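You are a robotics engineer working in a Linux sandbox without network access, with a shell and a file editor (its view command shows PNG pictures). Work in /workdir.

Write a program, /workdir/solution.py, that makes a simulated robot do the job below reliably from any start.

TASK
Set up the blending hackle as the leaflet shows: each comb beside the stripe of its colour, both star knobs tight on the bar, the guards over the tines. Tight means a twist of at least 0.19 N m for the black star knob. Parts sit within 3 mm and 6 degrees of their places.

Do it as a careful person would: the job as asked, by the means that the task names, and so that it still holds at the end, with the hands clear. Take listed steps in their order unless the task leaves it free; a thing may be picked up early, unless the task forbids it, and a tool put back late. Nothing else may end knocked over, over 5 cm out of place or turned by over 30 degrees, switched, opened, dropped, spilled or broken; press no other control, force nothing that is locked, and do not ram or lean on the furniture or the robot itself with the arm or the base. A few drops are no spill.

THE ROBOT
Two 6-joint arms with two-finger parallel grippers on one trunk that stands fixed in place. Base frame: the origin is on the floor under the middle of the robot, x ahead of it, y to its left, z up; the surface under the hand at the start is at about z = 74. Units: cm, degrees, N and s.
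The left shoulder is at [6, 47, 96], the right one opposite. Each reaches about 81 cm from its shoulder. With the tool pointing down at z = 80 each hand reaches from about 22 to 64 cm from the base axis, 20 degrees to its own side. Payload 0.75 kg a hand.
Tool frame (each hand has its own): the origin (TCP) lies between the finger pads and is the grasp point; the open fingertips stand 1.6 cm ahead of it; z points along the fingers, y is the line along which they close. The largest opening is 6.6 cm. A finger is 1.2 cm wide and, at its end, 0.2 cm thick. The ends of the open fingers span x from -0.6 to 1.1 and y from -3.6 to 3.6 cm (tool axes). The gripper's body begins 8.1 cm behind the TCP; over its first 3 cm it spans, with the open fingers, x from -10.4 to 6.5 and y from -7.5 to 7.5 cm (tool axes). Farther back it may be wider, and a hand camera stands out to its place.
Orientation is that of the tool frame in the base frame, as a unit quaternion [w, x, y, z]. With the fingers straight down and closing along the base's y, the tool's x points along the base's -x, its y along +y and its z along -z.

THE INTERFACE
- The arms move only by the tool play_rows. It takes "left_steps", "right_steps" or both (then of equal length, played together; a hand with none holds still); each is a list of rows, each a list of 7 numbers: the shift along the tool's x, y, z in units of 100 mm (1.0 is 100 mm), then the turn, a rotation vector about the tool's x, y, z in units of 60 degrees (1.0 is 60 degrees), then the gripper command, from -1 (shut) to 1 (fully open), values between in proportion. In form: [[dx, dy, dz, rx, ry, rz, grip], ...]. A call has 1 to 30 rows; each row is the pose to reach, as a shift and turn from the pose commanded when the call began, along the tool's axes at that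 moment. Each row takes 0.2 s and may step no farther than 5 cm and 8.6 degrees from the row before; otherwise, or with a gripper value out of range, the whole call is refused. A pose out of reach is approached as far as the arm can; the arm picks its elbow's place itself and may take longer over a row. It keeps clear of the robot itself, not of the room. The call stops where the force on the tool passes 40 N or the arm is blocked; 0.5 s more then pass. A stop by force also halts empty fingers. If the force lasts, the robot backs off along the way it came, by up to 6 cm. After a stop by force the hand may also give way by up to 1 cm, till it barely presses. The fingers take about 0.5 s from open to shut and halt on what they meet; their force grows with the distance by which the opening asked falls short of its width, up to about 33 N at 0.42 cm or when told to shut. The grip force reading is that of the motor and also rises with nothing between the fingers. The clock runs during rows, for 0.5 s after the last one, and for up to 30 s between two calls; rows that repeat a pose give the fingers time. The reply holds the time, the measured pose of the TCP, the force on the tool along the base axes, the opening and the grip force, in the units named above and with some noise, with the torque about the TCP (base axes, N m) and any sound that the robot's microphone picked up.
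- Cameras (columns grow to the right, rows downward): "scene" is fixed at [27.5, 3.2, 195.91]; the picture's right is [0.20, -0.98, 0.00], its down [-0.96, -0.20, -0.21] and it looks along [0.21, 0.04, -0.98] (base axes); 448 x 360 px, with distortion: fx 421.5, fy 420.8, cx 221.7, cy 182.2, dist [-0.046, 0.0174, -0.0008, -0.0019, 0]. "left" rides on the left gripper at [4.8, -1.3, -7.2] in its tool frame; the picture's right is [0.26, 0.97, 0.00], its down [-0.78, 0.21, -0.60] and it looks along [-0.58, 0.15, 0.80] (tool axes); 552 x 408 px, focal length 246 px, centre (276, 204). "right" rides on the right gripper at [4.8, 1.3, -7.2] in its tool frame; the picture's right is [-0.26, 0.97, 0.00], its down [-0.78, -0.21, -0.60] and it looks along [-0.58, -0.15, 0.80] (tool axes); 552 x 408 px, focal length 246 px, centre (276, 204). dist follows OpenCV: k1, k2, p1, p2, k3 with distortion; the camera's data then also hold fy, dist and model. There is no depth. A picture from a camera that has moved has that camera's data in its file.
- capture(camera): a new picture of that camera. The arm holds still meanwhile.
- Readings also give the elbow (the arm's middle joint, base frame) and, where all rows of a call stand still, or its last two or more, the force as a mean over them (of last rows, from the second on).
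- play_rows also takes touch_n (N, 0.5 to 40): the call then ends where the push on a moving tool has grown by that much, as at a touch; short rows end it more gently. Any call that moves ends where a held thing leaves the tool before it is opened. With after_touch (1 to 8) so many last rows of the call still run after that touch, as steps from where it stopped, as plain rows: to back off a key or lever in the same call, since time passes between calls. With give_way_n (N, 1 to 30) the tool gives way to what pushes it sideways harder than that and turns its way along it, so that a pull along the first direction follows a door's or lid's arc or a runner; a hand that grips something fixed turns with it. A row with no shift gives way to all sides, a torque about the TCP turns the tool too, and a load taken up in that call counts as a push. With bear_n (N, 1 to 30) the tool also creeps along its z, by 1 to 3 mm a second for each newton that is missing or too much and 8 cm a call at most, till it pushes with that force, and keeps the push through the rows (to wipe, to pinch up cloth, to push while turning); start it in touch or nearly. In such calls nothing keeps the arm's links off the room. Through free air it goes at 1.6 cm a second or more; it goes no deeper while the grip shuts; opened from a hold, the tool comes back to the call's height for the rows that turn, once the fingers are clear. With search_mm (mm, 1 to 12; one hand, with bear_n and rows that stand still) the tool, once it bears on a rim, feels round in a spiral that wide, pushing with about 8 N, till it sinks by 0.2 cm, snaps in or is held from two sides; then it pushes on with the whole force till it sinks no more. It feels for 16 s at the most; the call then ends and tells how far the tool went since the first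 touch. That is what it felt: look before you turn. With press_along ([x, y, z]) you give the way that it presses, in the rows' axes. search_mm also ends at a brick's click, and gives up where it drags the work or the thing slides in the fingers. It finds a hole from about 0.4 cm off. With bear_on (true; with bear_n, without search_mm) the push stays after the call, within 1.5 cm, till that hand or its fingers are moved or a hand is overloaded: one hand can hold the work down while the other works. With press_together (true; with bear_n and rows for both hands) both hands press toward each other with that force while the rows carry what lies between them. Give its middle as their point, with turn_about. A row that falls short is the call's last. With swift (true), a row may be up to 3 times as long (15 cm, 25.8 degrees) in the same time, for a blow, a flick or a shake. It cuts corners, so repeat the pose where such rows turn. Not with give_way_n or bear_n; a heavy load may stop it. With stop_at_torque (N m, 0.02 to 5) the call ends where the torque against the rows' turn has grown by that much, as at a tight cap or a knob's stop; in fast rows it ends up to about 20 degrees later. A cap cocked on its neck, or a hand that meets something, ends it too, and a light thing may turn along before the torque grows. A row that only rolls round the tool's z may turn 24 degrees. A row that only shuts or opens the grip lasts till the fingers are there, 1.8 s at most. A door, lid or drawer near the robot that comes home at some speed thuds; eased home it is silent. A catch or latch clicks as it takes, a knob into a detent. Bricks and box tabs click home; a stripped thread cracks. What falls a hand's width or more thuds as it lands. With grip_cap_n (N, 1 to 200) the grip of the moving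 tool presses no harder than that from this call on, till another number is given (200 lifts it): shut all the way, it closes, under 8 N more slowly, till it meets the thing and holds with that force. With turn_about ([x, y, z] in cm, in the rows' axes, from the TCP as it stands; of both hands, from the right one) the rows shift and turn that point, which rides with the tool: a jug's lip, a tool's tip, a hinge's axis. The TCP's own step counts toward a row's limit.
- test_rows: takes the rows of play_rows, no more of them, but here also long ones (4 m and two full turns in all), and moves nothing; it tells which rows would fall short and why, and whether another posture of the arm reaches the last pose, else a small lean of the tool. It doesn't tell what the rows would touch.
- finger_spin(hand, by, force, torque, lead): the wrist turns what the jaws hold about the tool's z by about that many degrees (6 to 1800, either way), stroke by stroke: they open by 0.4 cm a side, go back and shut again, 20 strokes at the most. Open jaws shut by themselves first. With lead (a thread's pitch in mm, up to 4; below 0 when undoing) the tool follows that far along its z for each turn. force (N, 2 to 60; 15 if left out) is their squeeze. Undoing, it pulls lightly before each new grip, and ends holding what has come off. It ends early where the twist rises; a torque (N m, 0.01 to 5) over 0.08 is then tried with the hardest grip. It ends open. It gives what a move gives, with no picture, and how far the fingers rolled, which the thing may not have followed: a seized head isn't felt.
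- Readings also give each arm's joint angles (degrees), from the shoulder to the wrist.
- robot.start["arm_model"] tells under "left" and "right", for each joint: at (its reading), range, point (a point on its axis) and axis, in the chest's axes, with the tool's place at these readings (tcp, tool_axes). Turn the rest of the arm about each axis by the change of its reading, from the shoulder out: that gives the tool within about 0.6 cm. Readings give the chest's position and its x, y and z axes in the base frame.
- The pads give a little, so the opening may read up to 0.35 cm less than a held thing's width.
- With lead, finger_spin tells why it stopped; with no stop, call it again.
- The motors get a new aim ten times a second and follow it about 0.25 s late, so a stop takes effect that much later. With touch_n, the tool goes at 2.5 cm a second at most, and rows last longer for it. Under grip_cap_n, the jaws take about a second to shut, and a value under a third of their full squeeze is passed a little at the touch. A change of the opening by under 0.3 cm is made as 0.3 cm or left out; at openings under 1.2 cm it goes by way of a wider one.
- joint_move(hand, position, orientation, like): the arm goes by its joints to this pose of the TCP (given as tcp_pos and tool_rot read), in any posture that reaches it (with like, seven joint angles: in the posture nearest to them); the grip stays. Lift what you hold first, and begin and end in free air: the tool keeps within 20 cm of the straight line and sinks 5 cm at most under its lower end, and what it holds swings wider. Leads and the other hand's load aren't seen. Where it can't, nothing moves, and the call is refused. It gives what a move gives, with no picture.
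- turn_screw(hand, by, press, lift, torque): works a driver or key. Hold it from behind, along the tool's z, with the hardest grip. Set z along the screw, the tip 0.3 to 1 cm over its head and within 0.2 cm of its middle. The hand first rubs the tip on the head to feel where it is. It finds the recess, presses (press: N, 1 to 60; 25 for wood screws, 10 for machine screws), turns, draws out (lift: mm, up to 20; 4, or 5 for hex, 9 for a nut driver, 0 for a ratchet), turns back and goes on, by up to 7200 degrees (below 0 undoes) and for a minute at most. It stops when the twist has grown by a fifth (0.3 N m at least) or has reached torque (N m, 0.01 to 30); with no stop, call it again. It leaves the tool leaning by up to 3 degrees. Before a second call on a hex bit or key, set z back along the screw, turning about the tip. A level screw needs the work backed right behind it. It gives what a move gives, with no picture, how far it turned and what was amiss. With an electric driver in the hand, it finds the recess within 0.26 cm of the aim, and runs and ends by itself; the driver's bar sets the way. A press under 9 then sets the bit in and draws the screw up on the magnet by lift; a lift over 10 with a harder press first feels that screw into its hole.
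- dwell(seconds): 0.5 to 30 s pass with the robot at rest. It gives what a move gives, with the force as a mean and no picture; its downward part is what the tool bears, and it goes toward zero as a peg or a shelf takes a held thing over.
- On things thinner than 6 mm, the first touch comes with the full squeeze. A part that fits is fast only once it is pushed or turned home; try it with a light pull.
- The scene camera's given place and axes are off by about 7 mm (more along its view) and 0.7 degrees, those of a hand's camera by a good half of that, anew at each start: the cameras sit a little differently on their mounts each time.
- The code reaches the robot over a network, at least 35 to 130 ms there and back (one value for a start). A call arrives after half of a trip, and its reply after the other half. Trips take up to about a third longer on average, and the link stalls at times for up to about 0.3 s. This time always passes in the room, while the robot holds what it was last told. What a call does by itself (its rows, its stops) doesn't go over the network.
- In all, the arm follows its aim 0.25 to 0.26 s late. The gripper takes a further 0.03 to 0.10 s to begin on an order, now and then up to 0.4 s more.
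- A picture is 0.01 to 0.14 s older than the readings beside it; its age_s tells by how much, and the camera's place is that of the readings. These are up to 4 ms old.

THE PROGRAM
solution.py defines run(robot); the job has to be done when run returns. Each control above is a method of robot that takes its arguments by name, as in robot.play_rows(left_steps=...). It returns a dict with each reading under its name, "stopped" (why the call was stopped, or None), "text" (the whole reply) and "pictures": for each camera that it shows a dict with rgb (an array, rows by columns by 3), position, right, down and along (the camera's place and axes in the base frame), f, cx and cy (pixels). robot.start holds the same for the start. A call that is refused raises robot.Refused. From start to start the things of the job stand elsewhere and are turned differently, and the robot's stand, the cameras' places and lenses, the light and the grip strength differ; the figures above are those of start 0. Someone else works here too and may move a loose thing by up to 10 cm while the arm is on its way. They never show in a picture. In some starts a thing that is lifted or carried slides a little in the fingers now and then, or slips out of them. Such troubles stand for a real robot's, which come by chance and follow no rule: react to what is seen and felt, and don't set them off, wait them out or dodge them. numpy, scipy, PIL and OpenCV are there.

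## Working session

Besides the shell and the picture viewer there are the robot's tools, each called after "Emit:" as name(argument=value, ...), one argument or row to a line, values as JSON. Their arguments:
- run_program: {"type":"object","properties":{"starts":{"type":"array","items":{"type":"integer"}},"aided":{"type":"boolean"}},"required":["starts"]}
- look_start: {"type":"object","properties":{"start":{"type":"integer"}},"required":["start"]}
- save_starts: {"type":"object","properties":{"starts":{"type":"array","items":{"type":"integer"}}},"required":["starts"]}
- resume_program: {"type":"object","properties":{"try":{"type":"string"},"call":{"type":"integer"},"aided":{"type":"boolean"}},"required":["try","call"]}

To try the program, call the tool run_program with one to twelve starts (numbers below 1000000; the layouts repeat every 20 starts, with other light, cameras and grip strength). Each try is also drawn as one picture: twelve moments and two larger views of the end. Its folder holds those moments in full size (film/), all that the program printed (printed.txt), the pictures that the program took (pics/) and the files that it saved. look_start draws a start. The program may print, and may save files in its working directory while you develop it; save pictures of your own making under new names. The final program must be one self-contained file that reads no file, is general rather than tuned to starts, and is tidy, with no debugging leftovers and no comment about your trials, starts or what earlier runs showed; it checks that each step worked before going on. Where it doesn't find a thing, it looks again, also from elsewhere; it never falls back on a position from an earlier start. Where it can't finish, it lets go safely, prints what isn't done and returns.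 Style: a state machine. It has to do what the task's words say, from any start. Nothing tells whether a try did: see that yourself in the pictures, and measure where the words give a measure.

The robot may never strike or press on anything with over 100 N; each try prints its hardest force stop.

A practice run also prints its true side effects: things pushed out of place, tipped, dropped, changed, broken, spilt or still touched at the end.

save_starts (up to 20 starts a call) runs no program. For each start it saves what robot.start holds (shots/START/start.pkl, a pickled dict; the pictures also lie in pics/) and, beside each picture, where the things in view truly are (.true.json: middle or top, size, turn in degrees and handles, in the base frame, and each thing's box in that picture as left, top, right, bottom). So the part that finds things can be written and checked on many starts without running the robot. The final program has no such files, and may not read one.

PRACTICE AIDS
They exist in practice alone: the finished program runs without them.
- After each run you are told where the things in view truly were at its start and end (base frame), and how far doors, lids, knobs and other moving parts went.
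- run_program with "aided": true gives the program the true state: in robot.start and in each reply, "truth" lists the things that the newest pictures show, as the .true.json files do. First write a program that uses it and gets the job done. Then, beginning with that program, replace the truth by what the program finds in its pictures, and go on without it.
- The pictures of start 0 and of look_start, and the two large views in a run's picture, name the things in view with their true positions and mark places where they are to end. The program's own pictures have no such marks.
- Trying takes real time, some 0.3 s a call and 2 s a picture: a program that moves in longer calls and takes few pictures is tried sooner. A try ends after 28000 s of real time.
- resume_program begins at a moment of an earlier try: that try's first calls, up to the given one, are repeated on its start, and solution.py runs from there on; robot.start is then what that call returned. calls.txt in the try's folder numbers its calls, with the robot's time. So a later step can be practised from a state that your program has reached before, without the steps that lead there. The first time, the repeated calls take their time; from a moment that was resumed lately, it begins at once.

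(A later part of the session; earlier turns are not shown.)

```bash
cd /workdir && ls && wc -l src/*.py && cat build.sh
```

```text
__pycache__
build.sh
dev
pics
runs
shots
solution.py
src
src_v1
src_v2
src_v3
start0
tmp
   124 src/10_geometry.py
   285 src/20_vision.py
   398 src/30_arm.py
   296 src/40_parts.py
   160 src/50_room.py
    89 src/60_tow.py
   320 src/70_hands.py
   348 src/90_job.py
  2020 total
#!/bin/bash
# build.sh final | dev [python lines put before the hooks]
cd /workdir
case "$1" in
 final) cat src/[0-9]*.py > solution.py;;
 dev) { cat src/[0-9]*.py; echo; echo "$2"; cat dev/hooks.py; } > solution.py;;
esac
python -m py_compile solution.py
```

Emit:
run_program(
  starts=[0,2,3,4,6,7,10,11,13],
)

```text
start 0: the program ran to its end; ended at 730 s after 442 calls; force stops 0; side effects: none; picture: runs/024_start0/film.png
truly, at the start (base frame, cm): hackle block middle [55.4, -0.4, 76.8], turned -6.0 degrees; fine blue comb middle [67.7, 37.7, 79.2], turned 63.0 degrees; fine blue comb middle [56.2, 35.3, 79.2], turned 127.0 degrees; fine blue comb middle [43.9, 28.5, 79.2], turned -96.0 degrees; fine blue comb middle [65.0, 26.8, 79.2], turned -91.0 degrees; coarse red comb middle [62.3, 35.0, 79.2], turned -95.0 degrees; coarse red comb middle [49.0, 38.6, 79.2], turned -115.0 degrees; coarse red comb middle [49.7, 28.7, 79.2], turned 145.0 degrees; coarse red comb middle [40.4, 36.9, 79.2], turned 72.0 degrees; clamp bar middle [53.8, -22.5, 75.9], turned -8.0 degrees; tine guard middle [53.0, -28.5, 76.6], turned -8.0 degrees; tine guard middle [51.6, -32.9, 76.6], turned -8.0 degrees; black star knob middle [37.7, -40.5, 75.5], turned 33.0 degrees; black star knob middle [43.0, -37.0, 75.5], turned -30.0 degrees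; hackle bar tray middle [52.6, -30.9, 74.6], turned -98.0 degrees
truly, at the end (base frame, cm): hackle block middle [38.5, 1.7, 76.8], turned -87.0 degrees; fine blue comb middle [40.1, 4.0, 81.0], turned -87.0 degrees; fine blue comb middle [40.3, -0.5, 81.0], turned 93.0 degrees; fine blue comb middle [40.5, -5.0, 81.0], turned -87.0 degrees; fine blue comb middle [39.8, 8.5, 81.0], turned -87.0 degrees; coarse red comb middle [33.0, 8.1, 79.0], turned -87.0 degrees; coarse red comb middle [37.0, -0.7, 81.0], turned 93.0 degrees; coarse red comb middle [36.7, 3.8, 81.0], turned 92.0 degrees; coarse red comb middle [37.2, -5.1, 81.0], turned 93.0 degrees; clamp bar middle [53.8, -22.5, 75.9], turned -8.0 degrees; tine guard middle [53.0, -28.5, 76.6], turned -8.0 degrees; tine guard middle [51.6, -32.9, 76.6], turned -8.0 degrees; black star knob middle [37.7, -40.5, 75.5], turned 33.0 degrees; black star knob middle [39.6, 52.8, 74.9], turned 61.0 degrees; hackle comb tray middle [53.4, 35.5, 74.6], turned -93.0 degrees; hackle bar tray middle [52.6, -30.9, 74.6], turned -98.0 degrees
comb: the blue comb is not seen in the fingers
comb: the red comb does not go into its place
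comb: the red comb is not where it was
choose: no red comb is to be seen

start 2: the program ran to its end; ended at 1978 s after 1185 calls; force stops 0; side effects: none; picture: runs/024_start2/film.png
truly, at the start (base frame, cm): hackle block middle [54.4, 2.8, 76.8], turned -165.0 degrees; fine blue comb middle [63.6, 38.6, 79.2], turned 171.0 degrees; fine blue comb middle [57.7, 26.6, 79.2], turned 125.0 degrees; fine blue comb middle [50.0, 18.7, 79.2], turned -3.0 degrees; fine blue comb middle [67.3, 18.7, 79.2], turned -82.0 degrees; coarse red comb middle [64.0, 27.6, 79.2], turned -92.0 degrees; coarse red comb middle [55.6, 34.9, 79.2], turned -170.0 degrees; coarse red comb middle [62.6, 19.5, 79.2], turned -12.0 degrees; coarse red comb middle [50.6, 29.8, 79.2], turned -21.0 degrees; clamp bar middle [57.0, -26.8, 75.9], turned -13.0 degrees; tine guard middle [62.7, -32.0, 76.5], turned 170.0 degrees; tine guard middle [54.4, -38.0, 76.6], turned -13.0 degrees; black star knob middle [40.4, -39.8, 75.5], turned -103.0 degrees; black star knob middle [58.0, -43.8, 75.5], turned -23.0 degrees; hackle bar tray middle [55.1, -35.0, 74.6], turned -103.0 degrees
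truly, at the end (base frame, cm): hackle block middle [38.4, -2.3, 76.8], turned -90.0 degrees; fine blue comb middle [40.1, -0.1, 81.0], turned 90.0 degrees; fine blue comb middle [40.1, -4.5, 81.0], turned 90.0 degrees; fine blue comb middle [40.1, -9.0, 81.0], turned -90.0 degrees; fine blue comb middle [40.1, 4.4, 81.0], turned -90.0 degrees; coarse red comb middle [36.7, 0.0, 81.0], turned -90.0 degrees; coarse red comb middle [36.7, -4.6, 81.0], turned 90.0 degrees; coarse red comb middle [36.7, 4.5, 81.0], turned -90.0 degrees; coarse red comb middle [36.7, -9.0, 81.0], turned -90.0 degrees; clamp bar middle [38.4, -2.3, 78.2], turned 89.0 degrees; tine guard middle [62.7, -32.0, 76.5], turned 170.0 degrees; black star knob middle [38.4, 9.9, 79.7], turned 133.0 degrees; black star knob middle [38.3, -14.5, 79.7], turned 25.0 degrees; hackle bar tray middle [55.1, -35.0, 74.6], turned -103.0 degrees; hackle comb tray middle [53.2, 27.0, 74.6], turned -87.0 degrees
tighten: the knob does not get tight

start 3: the program ran to its end; ended at 335 s after 165 calls; force stops 0; side effects: none; picture: runs/024_start3/film.png
truly, at the start (base frame, cm): hackle block middle [52.0, 1.2, 76.8], turned -85.0 degrees; fine blue comb middle [55.2, 37.1, 79.2], turned -17.0 degrees; fine blue comb middle [45.3, 33.7, 79.2], turned -66.0 degrees; fine blue comb middle [33.8, 32.9, 79.2], turned -41.0 degrees; fine blue comb middle [53.7, 26.3, 79.2], turned 175.0 degrees; coarse red comb middle [54.5, 32.7, 79.2], turned 154.0 degrees; coarse red comb middle [51.3, 42.0, 79.2], turned 1.0 degrees; coarse red comb middle [44.1, 27.8, 79.2], turned -67.0 degrees; coarse red comb middle [36.4, 37.8, 79.2], turned 77.0 degrees; clamp bar middle [50.7, -24.8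, 75.9], turned 2.0 degrees; tine guard middle [50.9, -30.8, 76.6], turned 2.0 degrees; tine guard middle [51.0, -36.3, 76.6], turned 2.0 degrees; black star knob middle [35.8, -42.4, 75.5], turned 25.0 degrees; black star knob middle [52.4, -40.8, 75.5], turned -4.0 degrees; hackle comb tray middle [48.2, 34.5, 74.6], turned -100.0 degrees; hackle bar tray middle [50.9, -33.3, 74.6], turned -88.0 degrees
truly, at the end (base frame, cm): hackle block middle [42.8, 0.2, 76.8], turned -96.0 degrees; fine blue comb middle [55.2, 37.1, 79.2], turned -17.0 degrees; fine blue comb middle [45.3, 33.7, 79.2], turned -66.0 degrees; fine blue comb middle [33.8, 32.9, 79.2], turned -41.0 degrees; fine blue comb middle [53.7, 26.3, 79.2], turned 175.0 degrees; coarse red comb middle [54.5, 32.7, 79.2], turned 154.0 degrees; coarse red comb middle [51.3, 42.0, 79.2], turned 1.0 degrees; coarse red comb middle [44.1, 27.8, 79.2], turned -67.0 degrees; coarse red comb middle [36.4, 37.8, 79.2], turned 77.0 degrees; clamp bar middle [50.7, -24.8, 75.9], turned 2.0 degrees; tine guard middle [50.9, -30.8, 76.6], turned 2.0 degrees; tine guard middle [51.0, -36.3, 76.6], turned 2.0 degrees; black star knob middle [52.4, -40.8, 75.5], turned -4.0 degrees; hackle comb tray middle [48.2, 34.5, 74.6], turned -100.0 degrees; hackle bar tray middle [50.9, -33.3, 74.6], turned -88.0 degrees
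comb: the fingers can't get at the blue comb
comb: the fingers can't get at the blue comb
comb: the fingers can't get at the blue comb
comb: the fingers can't get at the blue comb

start 4: the program ran to its end; ended at 1567 s after 858 calls; force stops 0; side effects: none; picture: runs/024_start4/film.png
truly, at the start (base frame, cm): hackle block middle [51.9, 5.6, 76.8], turned -14.0 degrees; fine blue comb middle [55.2, 42.9, 79.2], turned -180.0 degrees; fine blue comb middle [50.8, 35.3, 79.2], turned -119.0 degrees; fine blue comb middle [32.5, 29.4, 79.2], turned 96.0 degrees; fine blue comb middle [60.4, 24.7, 79.2], turned -18.0 degrees; coarse red comb middle [59.1, 29.9, 79.2], turned -44.0 degrees; coarse red comb middle [40.7, 40.0, 79.2], turned -163.0 degrees; coarse red comb middle [41.6, 24.5, 79.2], turned 84.0 degrees; coarse red comb middle [35.0, 35.3, 79.2], turned 89.0 degrees; clamp bar middle [52.6, -23.1, 75.9], turned 11.0 degrees; tine guard middle [49.2, -31.1, 76.6], turned -6.0 degrees; tine guard middle [43.5, -35.9, 76.5], turned 178.0 degrees; black star knob middle [34.4, -47.6, 75.3], turned -178.0 degrees; black star knob middle [45.5, -42.7, 75.5], turned -156.0 degrees; hackle comb tray middle [46.7, 32.0, 74.6], turned -93.0 degrees; hackle bar tray middle [48.9, -33.6, 74.6], turned -96.0 degrees
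truly, at the end (base frame, cm): hackle block middle [36.5, 0.7, 76.8], turned -83.0 degrees; fine blue comb middle [38.0, 3.0, 81.0], turned 97.0 degrees; fine blue comb middle [38.5, -1.4, 81.0], turned 96.0 degrees; fine blue comb middle [39.0, -5.9, 81.0], turned 96.0 degrees; fine blue comb middle [37.5, 7.5, 81.0], turned -84.0 degrees; coarse red comb middle [34.1, 7.2, 81.0], turned -83.0 degrees; coarse red comb middle [35.1, -1.7, 81.0], turned 97.0 degrees; coarse red comb middle [34.6, 2.7, 81.0], turned 96.0 degrees; coarse red comb middle [35.6, -6.3, 81.0], turned 97.0 degrees; clamp bar middle [36.6, 0.7, 78.2], turned 97.0 degrees; tine guard middle [49.2, -31.1, 76.6], turned -6.0 degrees; tine guard middle [43.5, -35.9, 76.5], turned 178.0 degrees; black star knob middle [37.9, -11.5, 79.7], turned 124.0 degrees; black star knob middle [35.2, 12.8, 79.7], turned 110.0 degrees; hackle bar tray middle [48.9, -33.6, 74.6], turned -96.0 degrees; hackle comb tray middle [46.7, 32.0, 74.6], turned -93.0 degrees
knob: the knob lies otherwise than it seemed
stage: there is no room for the knob
stage: the knob lies otherwise than it seemed
tighten: the knob does not get tight

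start 6: the program ran to its end; ended at 1677 s after 960 calls; force stops 0; side effects: none; picture: runs/024_start6/film.png
truly, at the start (base frame, cm): hackle block middle [46.6, -3.1, 76.8], turned -148.0 degrees; fine blue comb middle [53.3, 36.3, 79.2], turned 31.0 degrees; fine blue comb middle [43.1, 33.5, 79.2], turned -99.0 degrees; fine blue comb middle [39.4, 30.8, 79.2], turned -103.0 degrees; fine blue comb middle [53.4, 25.8, 79.2], turned -121.0 degrees; coarse red comb middle [54.6, 31.1, 79.2], turned -38.0 degrees; coarse red comb middle [47.5, 43.4, 79.2], turned 27.0 degrees; coarse red comb middle [44.6, 24.4, 79.2], turned 173.0 degrees; coarse red comb middle [28.9, 35.8, 79.2], turned 114.0 degrees; clamp bar middle [51.2, -26.3, 75.9], turned -16.0 degrees; tine guard middle [45.1, -32.0, 76.6], turned -9.0 degrees; tine guard middle [44.3, -37.5, 76.6], turned -9.0 degrees; black star knob middle [37.5, -45.0, 75.5], turned -47.0 degrees; black star knob middle [42.4, -43.3, 75.5], turned -99.0 degrees; hackle bar tray middle [44.7, -34.5, 74.6], turned -99.0 degrees; hackle comb tray middle [43.1, 33.5, 74.6], turned -100.0 degrees
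truly, at the end (base frame, cm): hackle block middle [34.6, -0.2, 76.8], turned -106.0 degrees; fine blue comb middle [36.9, 1.5, 81.0], turned -106.0 degrees; fine blue comb middle [35.7, -2.8, 81.0], turned -106.0 degrees; fine blue comb middle [34.4, -7.1, 81.0], turned 74.0 degrees; fine blue comb middle [38.1, 5.8, 81.0], turned -106.0 degrees; coarse red comb middle [34.9, 6.8, 81.0], turned -106.0 degrees; coarse red comb middle [32.4, -1.9, 81.0], turned -106.0 degrees; coarse red comb middle [33.6, 2.4, 81.0], turned 74.0 degrees; coarse red comb middle [31.2, -6.2, 81.0], turned 74.0 degrees; clamp bar middle [34.7, -0.2, 78.2], turned 74.0 degrees; tine guard middle [33.0, 0.4, 85.0], turned 75.0 degrees; tine guard middle [36.3, -0.6, 85.0], turned 75.0 degrees; black star knob middle [38.0, 11.6, 79.7], turned -142.0 degrees; black star knob middle [31.3, -11.9, 79.7], turned -54.0 degrees; hackle comb tray middle [43.1, 33.5, 74.6], turned -100.0 degrees; hackle bar tray middle [44.7, -34.5, 74.6], turned -99.0 degrees
stage: the fingers did not get the knob
tighten: something is in the left hand's way
survey: something is in the left hand's way
The hackle is set up.

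start 7: the program ran to its end; ended at 1847 s after 1048 calls; force stops 0; side effects: none; picture: runs/024_start7/film.png
truly, at the start (base frame, cm): hackle block middle [51.4, 6.8, 76.8], turned 168.0 degrees; fine blue comb middle [56.8, 44.2, 79.2], turned -3.0 degrees; fine blue comb middle [53.0, 32.8, 79.2], turned -138.0 degrees; fine blue comb middle [36.5, 26.0, 79.2], turned -50.0 degrees; fine blue comb middle [61.8, 27.9, 79.2], turned 60.0 degrees; coarse red comb middle [56.0, 38.0, 79.2], turned 31.0 degrees; coarse red comb middle [49.8, 41.5, 79.2], turned 12.0 degrees; coarse red comb middle [46.3, 29.1, 79.2], turned -2.0 degrees; coarse red comb middle [43.1, 38.8, 79.2], turned -1.0 degrees; clamp bar middle [49.1, -12.9, 74.6], turned 156.0 degrees; tine guard middle [47.7, -32.1, 76.6], turned -1.0 degrees; tine guard middle [47.6, -37.6, 76.6], turned -1.0 degrees; black star knob middle [34.3, -39.5, 75.5], turned 114.0 degrees; black star knob middle [41.7, -41.4, 75.5], turned 102.0 degrees; hackle comb tray middle [47.7, 35.1, 74.6], turned -95.0 degrees; hackle bar tray middle [47.6, -34.6, 74.6], turned -91.0 degrees
truly, at the end (base frame, cm): hackle block middle [37.0, 2.4, 76.8], turned 91.0 degrees; fine blue comb middle [35.3, 0.1, 81.0], turned 91.0 degrees; fine blue comb middle [35.4, -4.4, 81.0], turned -90.0 degrees; fine blue comb middle [35.2, 9.1, 81.0], turned -89.0 degrees; coarse red comb middle [38.7, 9.1, 81.0], turned -90.0 degrees; coarse red comb middle [38.7, 4.7, 81.0], turned -90.0 degrees; coarse red comb middle [38.8, 0.2, 81.0], turned -90.0 degrees; coarse red comb middle [38.8, -4.4, 81.0], turned -89.0 degrees; clamp bar middle [37.0, 2.3, 78.2], turned -89.0 degrees; tine guard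 middle [35.3, 2.6, 85.0], turned 91.0 degrees; tine guard middle [38.7, 2.6, 85.0], turned 91.0 degrees; black star knob middle [36.9, 14.6, 79.7], turned 41.0 degrees; black star knob middle [37.1, -9.8, 79.7], turned 110.0 degrees; hackle bar tray middle [47.6, -34.6, 74.6], turned -91.0 degrees; hackle comb tray middle [47.7, 35.1, 74.6], turned -95.0 degrees
stage: the knob is not where it was
bar: there is no room for the bar
tighten: the knob does not get tight
The hackle is set up.

start 10: the program ran to its end; ended at 1470 s after 837 calls; force stops 0; side effects: none; picture: runs/024_start10/film.png
truly, at the start (base frame, cm): hackle block middle [56.8, -4.6, 76.8], turned 20.0 degrees; fine blue comb middle [58.3, 41.0, 79.2], turned -96.0 degrees; fine blue comb middle [51.2, 29.1, 79.2], turned -96.0 degrees; fine blue comb middle [39.5, 25.7, 79.2], turned 141.0 degrees; fine blue comb middle [63.1, 21.8, 79.2], turned -32.0 degrees; coarse red comb middle [66.2, 36.4, 79.2], turned 95.0 degrees; coarse red comb middle [48.1, 41.1, 79.2], turned 172.0 degrees; coarse red comb middle [55.6, 23.8, 79.2], turned -88.0 degrees; coarse red comb middle [39.2, 31.0, 79.2], turned -143.0 degrees; clamp bar middle [54.6, -24.2, 75.9], turned -5.0 degrees; tine guard middle [54.1, -30.2, 76.6], turned -5.0 degrees; tine guard middle [53.7, -35.7, 76.6], turned -5.0 degrees; black star knob middle [59.5, -43.5, 75.5], turned 128.0 degrees
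truly, at the end (base frame, cm): hackle block middle [40.6, 2.6, 76.8], turned 83.0 degrees; fine blue comb middle [39.2, 5.0, 81.0], turned -97.0 degrees; fine blue comb middle [38.6, 0.6, 81.0], turned -97.0 degrees; fine blue comb middle [38.1, -3.9, 81.0], turned 83.0 degrees; fine blue comb middle [39.8, 9.5, 81.0], turned -97.0 degrees; coarse red comb middle [42.0, 0.2, 81.0], turned 83.0 degrees; coarse red comb middle [41.4, -4.3, 81.0], turned 83.0 degrees; clamp bar middle [40.6, 2.7, 78.2], turned 83.0 degrees; tine guard middle [38.9, 2.8, 85.0], turned 83.0 degrees; tine guard middle [42.3, 2.5, 85.0], turned 84.0 degrees; black star knob middle [42.2, 14.7, 79.7], turned -61.0 degrees; black star knob middle [39.0, -9.5, 79.7], turned -170.0 degrees; hackle comb tray middle [51.7, 31.9, 74.6], turned -93.0 degrees; hackle bar tray middle [53.9, -32.7, 74.6], turned -95.0 degrees
stage: the knob lies otherwise than it seemed
The hackle is set up.

start 11: the program ran to its end; ended at 639 s after 394 calls; force stops 0; side effects: none; picture: runs/024_start11/film.png
truly, at the start (base frame, cm): hackle block middle [41.7, -5.2, 76.8], turned -29.0 degrees; fine blue comb middle [51.2, 41.3, 79.2], turned 152.0 degrees; fine blue comb middle [41.4, 37.5, 79.2], turned 66.0 degrees; fine blue comb middle [36.9, 26.3, 79.2], turned 64.0 degrees; fine blue comb middle [51.3, 27.2, 79.2], turned 167.0 degrees; coarse red comb middle [48.5, 33.0, 79.2], turned 8.0 degrees; coarse red comb middle [38.1, 44.7, 79.2], turned 18.0 degrees; coarse red comb middle [45.5, 26.7, 79.2], turned 106.0 degrees; coarse red comb middle [31.6, 30.0, 79.2], turned -93.0 degrees; clamp bar middle [42.3, -26.5, 75.9], turned -5.0 degrees; tine guard middle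 [39.1, -32.5, 76.6], turned 1.0 degrees; tine guard middle [39.2, -38.0, 76.6], turned 1.0 degrees; black star knob middle [33.9, -46.0, 75.5], turned 120.0 degrees; black star knob middle [47.0, -42.4, 75.5], turned -111.0 degrees; hackle comb tray middle [38.9, 35.0, 74.6], turned -83.0 degrees; hackle bar tray middle [39.2, -35.0, 74.6], turned -89.0 degrees
truly, at the end (base frame, cm): hackle block middle [34.4, -1.9, 76.8], turned -67.0 degrees; fine blue comb middle [35.1, 0.8, 81.0], turned 113.0 degrees; fine blue comb middle [38.7, -7.5, 81.0], turned -67.0 degrees; fine blue comb middle [37.0, -3.3, 81.0], turned 113.0 degrees; fine blue comb middle [33.4, 5.0, 81.0], turned 113.0 degrees; coarse red comb middle [30.3, 3.6, 81.0], turned -67.0 degrees; coarse red comb middle [33.8, -4.6, 81.0], turned -67.0 degrees; coarse red comb middle [32.0, -0.5, 81.0], turned 113.0 degrees; coarse red comb middle [35.5, -8.7, 81.0], turned -67.0 degrees; clamp bar middle [34.6, -1.9, 78.2], turned 113.0 degrees; tine guard middle [39.1, -32.5, 76.6], turned 1.0 degrees; tine guard middle [39.2, -38.0, 76.6], turned 1.0 degrees; black star knob middle [22.5, 2.3, 74.9], turned 121.0 degrees; black star knob middle [47.0, -42.4, 75.5], turned -111.0 degrees; hackle bar tray middle [39.2, -35.0, 74.6], turned -89.0 degrees; hackle comb tray middle [38.9, 35.0, 74.6], turned -83.0 degrees
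stage: something is in the left hand's way
stage: something is in the left hand's way
stage: the knob is not where it was
stage: the knob is not where it was

start 13: the program ran to its end; ended at 908 s after 551 calls; force stops 0; side effects: none; picture: runs/024_start13/film.png
truly, at the start (base frame, cm): hackle block middle [48.4, -13.9, 76.8], turned -178.0 degrees; fine blue comb middle [63.2, 37.5, 79.2], turned -172.0 degrees; fine blue comb middle [47.4, 31.0, 79.2], turned 32.0 degrees; fine blue comb middle [44.1, 21.2, 79.2], turned -19.0 degrees; fine blue comb middle [64.4, 24.2, 79.2], turned 74.0 degrees; coarse red comb middle [56.4, 25.5, 79.2], turned 159.0 degrees; coarse red comb middle [51.5, 36.8, 79.2], turned 100.0 degrees; coarse red comb middle [54.7, 18.9, 79.2], turned 67.0 degrees; coarse red comb middle [40.5, 29.7, 79.2], turned 16.0 degrees; clamp bar middle [45.2, -24.1, 75.9], turned -178.0 degrees; tine guard middle [48.1, -33.0, 76.6], turned 5.0 degrees; tine guard middle [48.6, -38.5, 76.6], turned 5.0 degrees; black star knob middle [43.4, -50.5, 75.1], turned -56.0 degrees; hackle bar tray middle [48.4, -35.5, 74.6], turned -85.0 degrees; hackle comb tray middle [49.4, 26.4, 74.6], turned -87.0 degrees
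truly, at the end (base frame, cm): hackle block middle [35.8, -6.4, 76.6], turned 151.0 degrees; fine blue comb middle [58.3, 48.1, 74.6], turned -108.0 degrees; fine blue comb middle [40.7, -11.2, 80.9], turned 151.0 degrees; fine blue comb middle [36.8, -8.9, 80.8], turned -29.0 degrees; fine blue comb middle [64.4, 24.2, 79.2], turned 74.0 degrees; coarse red comb middle [56.4, 25.5, 79.2], turned 159.0 degrees; coarse red comb middle [51.5, 36.8, 79.2], turned 100.0 degrees; coarse red comb middle [54.7, 18.9, 79.2], turned 67.0 degrees; coarse red comb middle [40.5, 29.7, 79.2], turned 16.0 degrees; clamp bar middle [45.2, -24.1, 75.9], turned -178.0 degrees; tine guard middle [48.1, -33.0, 76.6], turned 5.0 degrees; tine guard middle [48.6, -38.5, 76.6], turned 5.0 degrees; black star knob middle [43.4, -50.5, 75.1], turned -56.0 degrees; black star knob middle [35.1, 52.1, 74.9], turned -90.0 degrees; hackle bar tray middle [48.4, -35.5, 74.6], turned -85.0 degrees; hackle comb tray middle [49.4, 26.4, 74.6], turned -87.0 degrees
tow: the left arm was stopped: stopped in row 1 (left hand): the arm was blocked; the commanded pose is now the measured one
comb: the blue comb is not seen in the fingers
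comb: the blue comb does not sit in its place
comb: the blue comb is not seen in the fingers
```

```bash
cd /workdir && cat src/10_geometry.py src/20_vision.py
```

```text
import enum
import itertools

import cv2
import numpy as np
from scipy import ndimage
from scipy.spatial import ConvexHull
from scipy.spatial.transform import Rotation

# ------------------------------------------------------------------ geometry (cm, degrees)


def shift(x=0.0, y=0.0, z=0.0):
    pose = np.eye(4)
    pose[:3, 3] = x, y, z
    return pose


def turn(x=0.0, y=0.0, z=0.0):
    pose = np.eye(4)
    pose[:3, :3] = cv2.Rodrigues(np.radians([x, y, z]))[0]
    return pose


def frame(axes, origin):
    pose = np.eye(4)
    left, _, right = np.linalg.svd(axes)
    pose[:3, :3], pose[:3, 3] = left @ right, origin
    return pose


def inverse(pose):
    result = np.eye(4)
    result[:3, :3] = pose[:3, :3].T
    result[:3, 3] = -pose[:3, :3].T @ pose[:3, 3]
    return result


def apply(pose, points):
    return np.asarray(points, float) @ pose[:3, :3].T + pose[:3, 3]


def moved(pose, step):
    """The pose after a shift and a turn (six numbers) in its own axes."""
    return pose @ shift(*step[:3]) @ turn(*step[3:])


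def difference(start, end):
    """The step that moves start to end."""
    between = inverse(start) @ end
    return np.r_[between[:3, 3], Rotation.from_matrix(between[:3, :3]).as_rotvec(degrees=True)]


def flat(x, y, z, yaw):
    return shift(x, y, z) @ turn(z=yaw)


def yaw_of(pose):
    return np.degrees(np.arctan2(pose[1, 0], pose[0, 0]))


def tilt_of(pose):
    return np.degrees(np.arccos(np.clip(pose[2, 2], -1, 1)))


def wrap(angle, period=360.0):
    return (angle + period / 2) % period - period / 2


def unit(vectors):
    return vectors / np.maximum(np.linalg.norm(vectors, axis=-1, keepdims=True), 1e-9)


def apart(a, b):
    """The level distance between two poses."""
    return np.linalg.norm(a[:2, 3] - b[:2, 3])


def within(a, b, cm, degrees):
    step = difference(a, b)
    return np.linalg.norm(step[:3]) < cm and np.linalg.norm(step[3:]) < degrees


class Convex:
    """A convex body: its corners, its planes and its edges with their two faces."""

    def __init__(self, corners):
        self.corners = np.array(corners, float)
        hull = ConvexHull(self.corners)
        self.planes = np.unique(hull.equations.round(6), axis=0)
        edges = []
        for i, neighbours in enumerate(hull.neighbors):
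            for j in neighbours:
                a, b = hull.equations[i, :3], hull.equations[j, :3]
                if j > i and a @ b < 0.9999:
                    ends = np.intersect1d(hull.simplices[i], hull.simplices[j])
                    edges.append([*self.corners[ends], a, b])
        self.edges = np.array(edges)

    def pierce(self, eye, points):
        """Where the rays from the eye (0) through the points (1) enter and leave."""
        rate = (points - eye) @ self.planes[:, :3].T
        rate[np.abs(rate) < 1e-9] = 1e-9
        at = -(self.planes[:, :3] @ eye + self.planes[:, 3]) / rate
        return np.where(rate < 0, at, -np.inf).max(1), np.where(rate > 0, at, np.inf).min(1)

    def distance(self, points):
        """About how far the points lie outside (below zero: inside)."""
        return (points @ self.planes[:, :3].T + self.planes[:, 3]).max(1)


def box(length, width, bottom, top, x=0.0, y=0.0):
    return Convex(list(itertools.product((x - length / 2, x + length / 2),
                                         (y - width / 2, y + width / 2), (bottom, top))))


def ring(radius, z, count, phase=0.0, x=0.0, y=0.0):
    angle = np.radians(phase + np.arange(count) * 360 / count)
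    return np.c_[x + radius * np.cos(angle), y + radius * np.sin(angle), np.full(count, z)]


def prism(radius, bottom, top, count, x=0.0, y=0.0):
    return Convex(np.r_[ring(radius, bottom, count, 0, x, y), ring(radius, top, count, 0, x, y)])


# ------------------------------------------------------------------ pictures and edge fitting

GREY = np.array([0.3, 0.5, 0.2])
WIDE, NEAR = (12, 9, 6, 4, 3, 2, 1.5), (6, 4, 3, 2, 1.5)  # how far, in pixels, the rounds of a fit look for edges


class View:
    """A picture without distortion, its camera's pose and the bodies that may hide things in it."""

    def __init__(self, picture, pose, gains=1.0):
        self.f, self.centre = picture["f"], np.array([picture["cx"], picture["cy"]])
        rgb = np.ascontiguousarray(picture["rgb"])
        if picture.get("dist") is not None:
            lens, ideal = (np.array([[self.f, 0, self.centre[0]], [0, fy, self.centre[1]], [0, 0, 1]])
                           for fy in (picture.get("fy", self.f), self.f))
            rgb = cv2.undistort(rgb, lens, np.array(picture["dist"], float), None, ideal)
        self.rgb = np.minimum(rgb * gains, 255 * np.min(gains)).astype(np.float32)
        self.size = np.array(rgb.shape[1::-1])
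        self.pose = pose
        self.screens = []
        self.shades = {}

    @property
    def eye(self):
        return self.pose[:3, 3]

    def move_to(self, pose):
        change = pose @ inverse(self.pose)
        self.pose, self.screens = pose, [(change @ place, bodies) for place, bodies in self.screens]

    def hide(self, screens):
        self.screens, self.shades = self.screens + screens, {}

    def project(self, points):
        local = apply(inverse(self.pose), points)
        depth = local[..., 2:]
        return np.where(depth > 0.3, self.f * local[..., :2] / np.maximum(depth, 0.3) + self.centre, -1e4)

    def rays(self, pixels):
        pixels = (np.asarray(pixels, float) - self.centre) / self.f
        return np.concatenate([pixels, np.ones_like(pixels[..., :1])], -1) @ self.pose[:3, :3].T

    def on_level(self, pixels, z):
        rays = self.rays(pixels)
        return self.eye + rays * (z - self.eye[2]) / np.minimum(rays[..., 2:], -1e-3)

    def inside(self, pixels, border=3):
        return ((pixels >= border) & (pixels <= self.size - 1 - border)).all(-1)

    def sample(self, image, pixels):
        maps = pixels.astype(np.float32).reshape(len(pixels), -1, 2)
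        values = cv2.remap(image, maps, None, cv2.INTER_LINEAR, borderMode=cv2.BORDER_REPLICATE)
        return values.reshape(pixels.shape[:-1] + image.shape[2:])

    def shows(self, points, screens=()):
        """Which points lie in the picture with no known body before them."""
        shown = self.inside(self.project(points))
        for pose, bodies in [*self.screens, *screens]:
            back = inverse(pose)
            eye, local = apply(back, self.eye), apply(back, points)
            for body in bodies:
                enter, leave = body.pierce(eye, local)
                shown &= ~((enter < leave) & (enter < 0.995) & (leave > 0))
        return shown

    def cover(self, screens):
        """A mask of the pixels that these bodies cover."""
        mask = np.zeros(self.rgb.shape[:2], np.uint8)
        for pose, bodies in screens:
            for body in bodies:
                pixels = self.project(apply(pose, body.corners))
                pixels = pixels[pixels[:, 0] > -1e4]
                if len(pixels) > 2:
                    hull = cv2.convexHull((pixels * 4).round().astype(np.int32))
                    cv2.fillConvexPoly(mask, hull, 1, shift=2)
        return mask > 0

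    def shade(self, name):
        """A map from -1 to 1 of how well each pixel has the named colour."""
        if not self.shades:
            logs = np.log(cv2.GaussianBlur(self.rgb, (0, 0), 0.7) + 8)
            warm, green = logs[..., 0] - logs[..., 2], logs[..., 1] - (logs[..., 0] + logs[..., 2]) / 2
            light = np.exp(logs @ GREY.astype(np.float32))
            red = ramp(green, -0.13, -0.27) * ramp(warm, 0.25, 0.45)
            plain = ramp(np.abs(warm), 0.26, 0.14)
            table = plain * ramp(green, 0.035, 0.065)
            self.shades = {"red": red, "blue": ramp(warm, -0.15, -0.4), "wood": ramp(warm, 0.2, 0.38) * (1 - red),
                           "table": table, "grey": plain - table, "black": ramp(light, 135, 95) * plain,
                           "light": ramp(light, 40, 280), "free": ~self.cover(self.screens)}
        return 2 * self.shades[name].astype(np.float32) - 1


def ramp(values, none, full):
    return np.clip((values - none) / (full - none), 0, 1)


class Plan:
    """A level grid over the table on which pictures are laid out and shapes are looked for."""

    def __init__(self, low, high, cell):
        self.cell = cell
        self.grid = np.stack(np.meshgrid(*(np.arange(a, b, cell) for a, b in zip(low, high)), indexing="ij"), -1)

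    def cells(self, x, y):
        return tuple(np.clip((values - low) / self.cell + 0.5, 0, count - 1).astype(int)
                     for values, low, count in zip((x, y), self.grid[0, 0], self.grid.shape))

    def paint(self, layer, points, value):
        """Fills the points' hull, as seen from above."""
        rows, columns = self.cells(points[:, 0], points[:, 1])
        cv2.fillConvexPoly(layer, cv2.convexHull(np.c_[columns, rows].astype(np.int32)), value)

    def layer(self, views, shade, *levels, unseen=0.0):
        """How well the upright column over each cell has the shade, mainly by the nearest views that show it."""
        total, weights = 1e-9 * unseen, 1e-9
        for view in views:
            values = []
            for z in levels:
                points = np.dstack([self.grid, np.full(self.grid.shape[:2], z)])
                pixels = view.project(points)
                known = view.inside(pixels, 1) & (view.sample(view.shade("free"), pixels) > 0)
                values.append(np.where(known, view.sample(view.shade(shade), pixels), np.nan))
            weight = np.isfinite(values).mean(0) ** 2 * (30 / np.linalg.norm(points - view.eye, axis=2)) ** 5
            total, weights = total + weight * np.nan_to_num(np.fmin.reduce(values)), weights + weight
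        return (total / weights).astype(np.float32)

    def search(self, layers, yaws, count=1, gaps=(2.5, 2.5)):
        """The best places (score, x, y, yaw) of a shape: for each layer, rectangles (x, y, length, width, weight).

        They lie at least the gaps apart, along the shape or across it."""
        reach = max(np.hypot(abs(x) + length / 2, abs(y) + width / 2)
                    for _, shape in layers for x, y, length, width, _ in shape)
        steps = np.arange(-int(reach / self.cell) - 1, int(reach / self.cell) + 2) * self.cell
        spots = np.stack(np.meshgrid(steps, steps, indexing="ij"), -1)
        scores = []
        for yaw in yaws:
            u, v = np.moveaxis(spots @ turn(z=yaw)[:2, :2], -1, 0)
            kernels = [sum(weight * ramp(length / 2 - np.abs(u - x), -self.cell / 2, self.cell / 2)
                           * ramp(width / 2 - np.abs(v - y), -self.cell / 2, self.cell / 2)
                           for x, y, length, width, weight in shape) for _, shape in layers]
            scores.append(sum(cv2.filter2D(layer, -1, kernel, borderType=cv2.BORDER_CONSTANT)
                              for (layer, _), kernel in zip(layers, kernels)) / np.abs(kernels).sum())
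        best, which, found = np.max(scores, 0), np.argmax(scores, 0), []
        for _ in range(count):
            cell = np.unravel_index(best.argmax(), best.shape)
            found.append((best[cell], *self.grid[cell], yaws[which[cell]]))
            best[(np.abs((self.grid - self.grid[cell]) @ turn(z=found[-1][3])[:2, :2]) < gaps).all(2)] = -9
        return found


def edge_rows(a, b, outward, colour, eye, signed=True, spacing=0.013):
    """Samples along an edge, evenly spaced as the eye sees it: point, tangent, outward way, colour weights, sign flag.

    The weighted colour falls in the outward way, or, without a sign, just changes."""
    tangent = unit(np.subtract(b, a, dtype=float))
    margin = min(0.12, np.linalg.norm(np.subtract(b, a)) / 4)
    a, b = a + margin * tangent, b - margin * tangent
    near, far = np.linalg.norm(a - eye), np.linalg.norm(b - eye)
    count = int(np.clip(np.linalg.norm((a - eye) / near - (b - eye) / far) / spacing, 1, 60) + 0.5)
    even = (np.arange(count) + 0.5) / count
    along = even * near / (even * near + (1 - even) * far)
    return np.c_[a + along[:, None] * (b - a), np.tile(np.r_[tangent, outward, colour, signed], (count, 1))]


def rectangle_rows(x, y, z, length, width, colour, eye, sign=1.0):
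    corners = np.array([[1, 1, 0], [-1, 1, 0], [-1, -1, 0], [1, -1, 0]]) * [length / 2, width / 2, 0]
    return np.vstack([edge_rows(a + [x, y, z], b + [x, y, z], sign * unit(a + b), colour, eye)
                      for a, b in zip(corners, np.roll(corners, -1, 0))])


def circle_rows(x, radius, colour, eye, signed=True):
    """Samples round a level circle."""
    count = int(np.clip(600 * radius / np.linalg.norm(eye - [x, 0, 0]), 4, 24))
    outward = ring(1.0, 0.0, count)
    return np.c_[outward * radius + [x, 0, 0], np.cross([0, 0, 1], outward), outward,
                 np.tile(np.r_[colour, signed], (count, 1))]


def outline_rows(bodies, eye, colour, signed=True, rounding=0.0, spacing=0.013):
    """Samples along the silhouette of a union of convex bodies with rounded edges."""
    found = [np.zeros((0, 13))]
    for body in bodies:
        for a, b, first, second in body.edges:
            if (first @ (eye - a) > 0) == (second @ (eye - a) > 0):
                continue
            outward = unit(np.cross(b - a, a - eye))
            outward *= np.sign(outward @ (first + second))
            rows = edge_rows(a, b, outward, colour, eye, signed, spacing)
            for other in bodies:
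                if other is not body:
                    enter, leave = other.pierce(eye, rows[:, :3] + 0.03 * outward)
                    rows = rows[enter > leave]
            rows[:, :3] += rounding * outward
            found.append(rows)
    return np.vstack(found)


def crease_rows(bodies, eye, colour, signed=False):
    """Samples along the visible edges between two visible faces; the upper face is the inner side."""
    found = [np.zeros((0, 13))]
    for body in bodies:
        for a, b, first, second in body.edges:
            if min(first @ unit(eye - a), second @ unit(eye - a)) < 0.12:
                continue
            outward = (second - first) * (1 if first[2] > second[2] else -1)
            rows = edge_rows(a, b, unit(outward), colour, eye, signed)
            for other in bodies:
                if other is not body:
                    enter, leave = other.pierce(eye, rows[:, :3] + 0.02 * (first + second))
                    rows = rows[(enter > leave) | (enter > 1)]
            found.append(rows)
    return np.vstack(found)


def match_edges(view, pose, rows, reach, contrast):
    """For each sample: its pixel, its normal in the picture, how far along that the edge lies, and if one does."""
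    points = apply(pose, rows[:, :3])
    pixels = view.project(points)
    tangent = unit(view.project(points + 0.01 * rows[:, 3:6] @ pose[:3, :3].T) - pixels)
    normal = tangent[:, ::-1] * [-1, 1]
    outward = view.project(points + 0.01 * rows[:, 6:9] @ pose[:3, :3].T) - pixels
    normal *= np.where((outward * normal).sum(1) < 0, -1, 1)[:, None]
    steps = np.arange(-reach - 1.0, reach + 1.01, 0.5)
    line = pixels[:, None] + steps[:, None] * normal[:, None]
    colours = sum(view.sample(view.rgb, line + side * tangent[:, None]) for side in (-1, 0, 1)) / 3
    fall = colours[:, :-2] - colours[:, 2:]
    slope = np.where(rows[:, 12:] > 0, (fall * rows[:, None, 9:12]).sum(2), 0.6 * np.linalg.norm(fall, axis=2))
    middle, steps = slope[:, 1:-1], steps[2:-2]
    peaks = (middle >= slope[:, :-2]) & (middle > slope[:, 2:]) & (middle > contrast)
    score = peaks * np.sqrt(np.abs(middle)) * np.exp(-0.5 * (steps / (0.7 * reach + 0.5)) ** 2)
    best, each = score.argmax(1), np.arange(len(rows))
    before, peak, after = (slope[each, best + k] for k in range(3))
    offset = steps[best] + 0.25 * (before - after) / np.minimum(before - 2 * peak + after, -1e-6)
    return pixels, normal, offset, peaks[each, best]


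class Fit:
    """A fitted pose, how many edge samples agree with it, how many were expected, and its covariance."""

    def __init__(self, pose, count, expected, covariance):
        self.pose, self.count, self.expected, self.covariance = pose, count, expected, covariance
        self.share = count / max(expected, 1)

    def worth(self):
        return self.count * self.share ** 2


def fit_pose(views, model, pose, sigma, reaches=NEAR, screens=(), prior=None, contrast=5.0):
    """Moves the pose till the model's edges lie on those of the views.

    model(eye) gives the edge samples; sigma tells how far the pose may stray from the prior, in its own axes."""
    prior = pose if prior is None else prior
    stiffness = 1 / np.asarray(sigma, float) ** 2
    for reach in reaches:
        slopes, offsets, expected = [np.zeros((0, 6))], [np.zeros(0)], 0
        for view in views:
            rows = model(apply(inverse(pose), view.eye))
            rows = rows[view.shows(apply(pose, rows[:, :3]), screens)]
            if len(rows) == 0:
                continue
            pixels, normal, offset, found = match_edges(view, pose, rows, reach, contrast)
            change = [view.project(apply(moved(pose, 1e-3 * step), rows[:, :3])) - pixels for step in np.eye(6)]
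            slopes.append(np.einsum("knd,nd->nk", 1e3 * np.array(change), normal)[found])
            offsets.append(offset[found])
            expected += len(rows)
        slopes, offsets = np.vstack(slopes), np.concatenate(offsets)
        step, strayed = np.zeros(6), difference(prior, pose)
        for scale in np.geomspace(reach, max(reach / 5, 0.35), 5):
            weight = 2 / (1 + ((offsets - slopes @ step) / scale) ** 2) ** 2 / max(scale, 1.0) ** 2
            information = slopes.T @ (slopes * weight[:, None]) + np.diag(stiffness)
            step = np.linalg.solve(information, slopes.T @ (weight * offsets) - stiffness * strayed)
        pose = moved(pose, step)
    count = int((np.abs(offsets - slopes @ step) < 0.8).sum())
    return Fit(pose, count, expected, np.linalg.inv(information))


def best_fit(views, model, guesses, sigma, reaches, screens=(), enough=0.85):
    """The best of the fits from several first guesses."""
    fits = []
    for guess in guesses:
        fits.append(fit_pose(views, model, guess, sigma, reaches, screens))
        if fits[-1].share > enough and fits[-1].count > 15:
            break
    return max(fits, key=Fit.worth)
```

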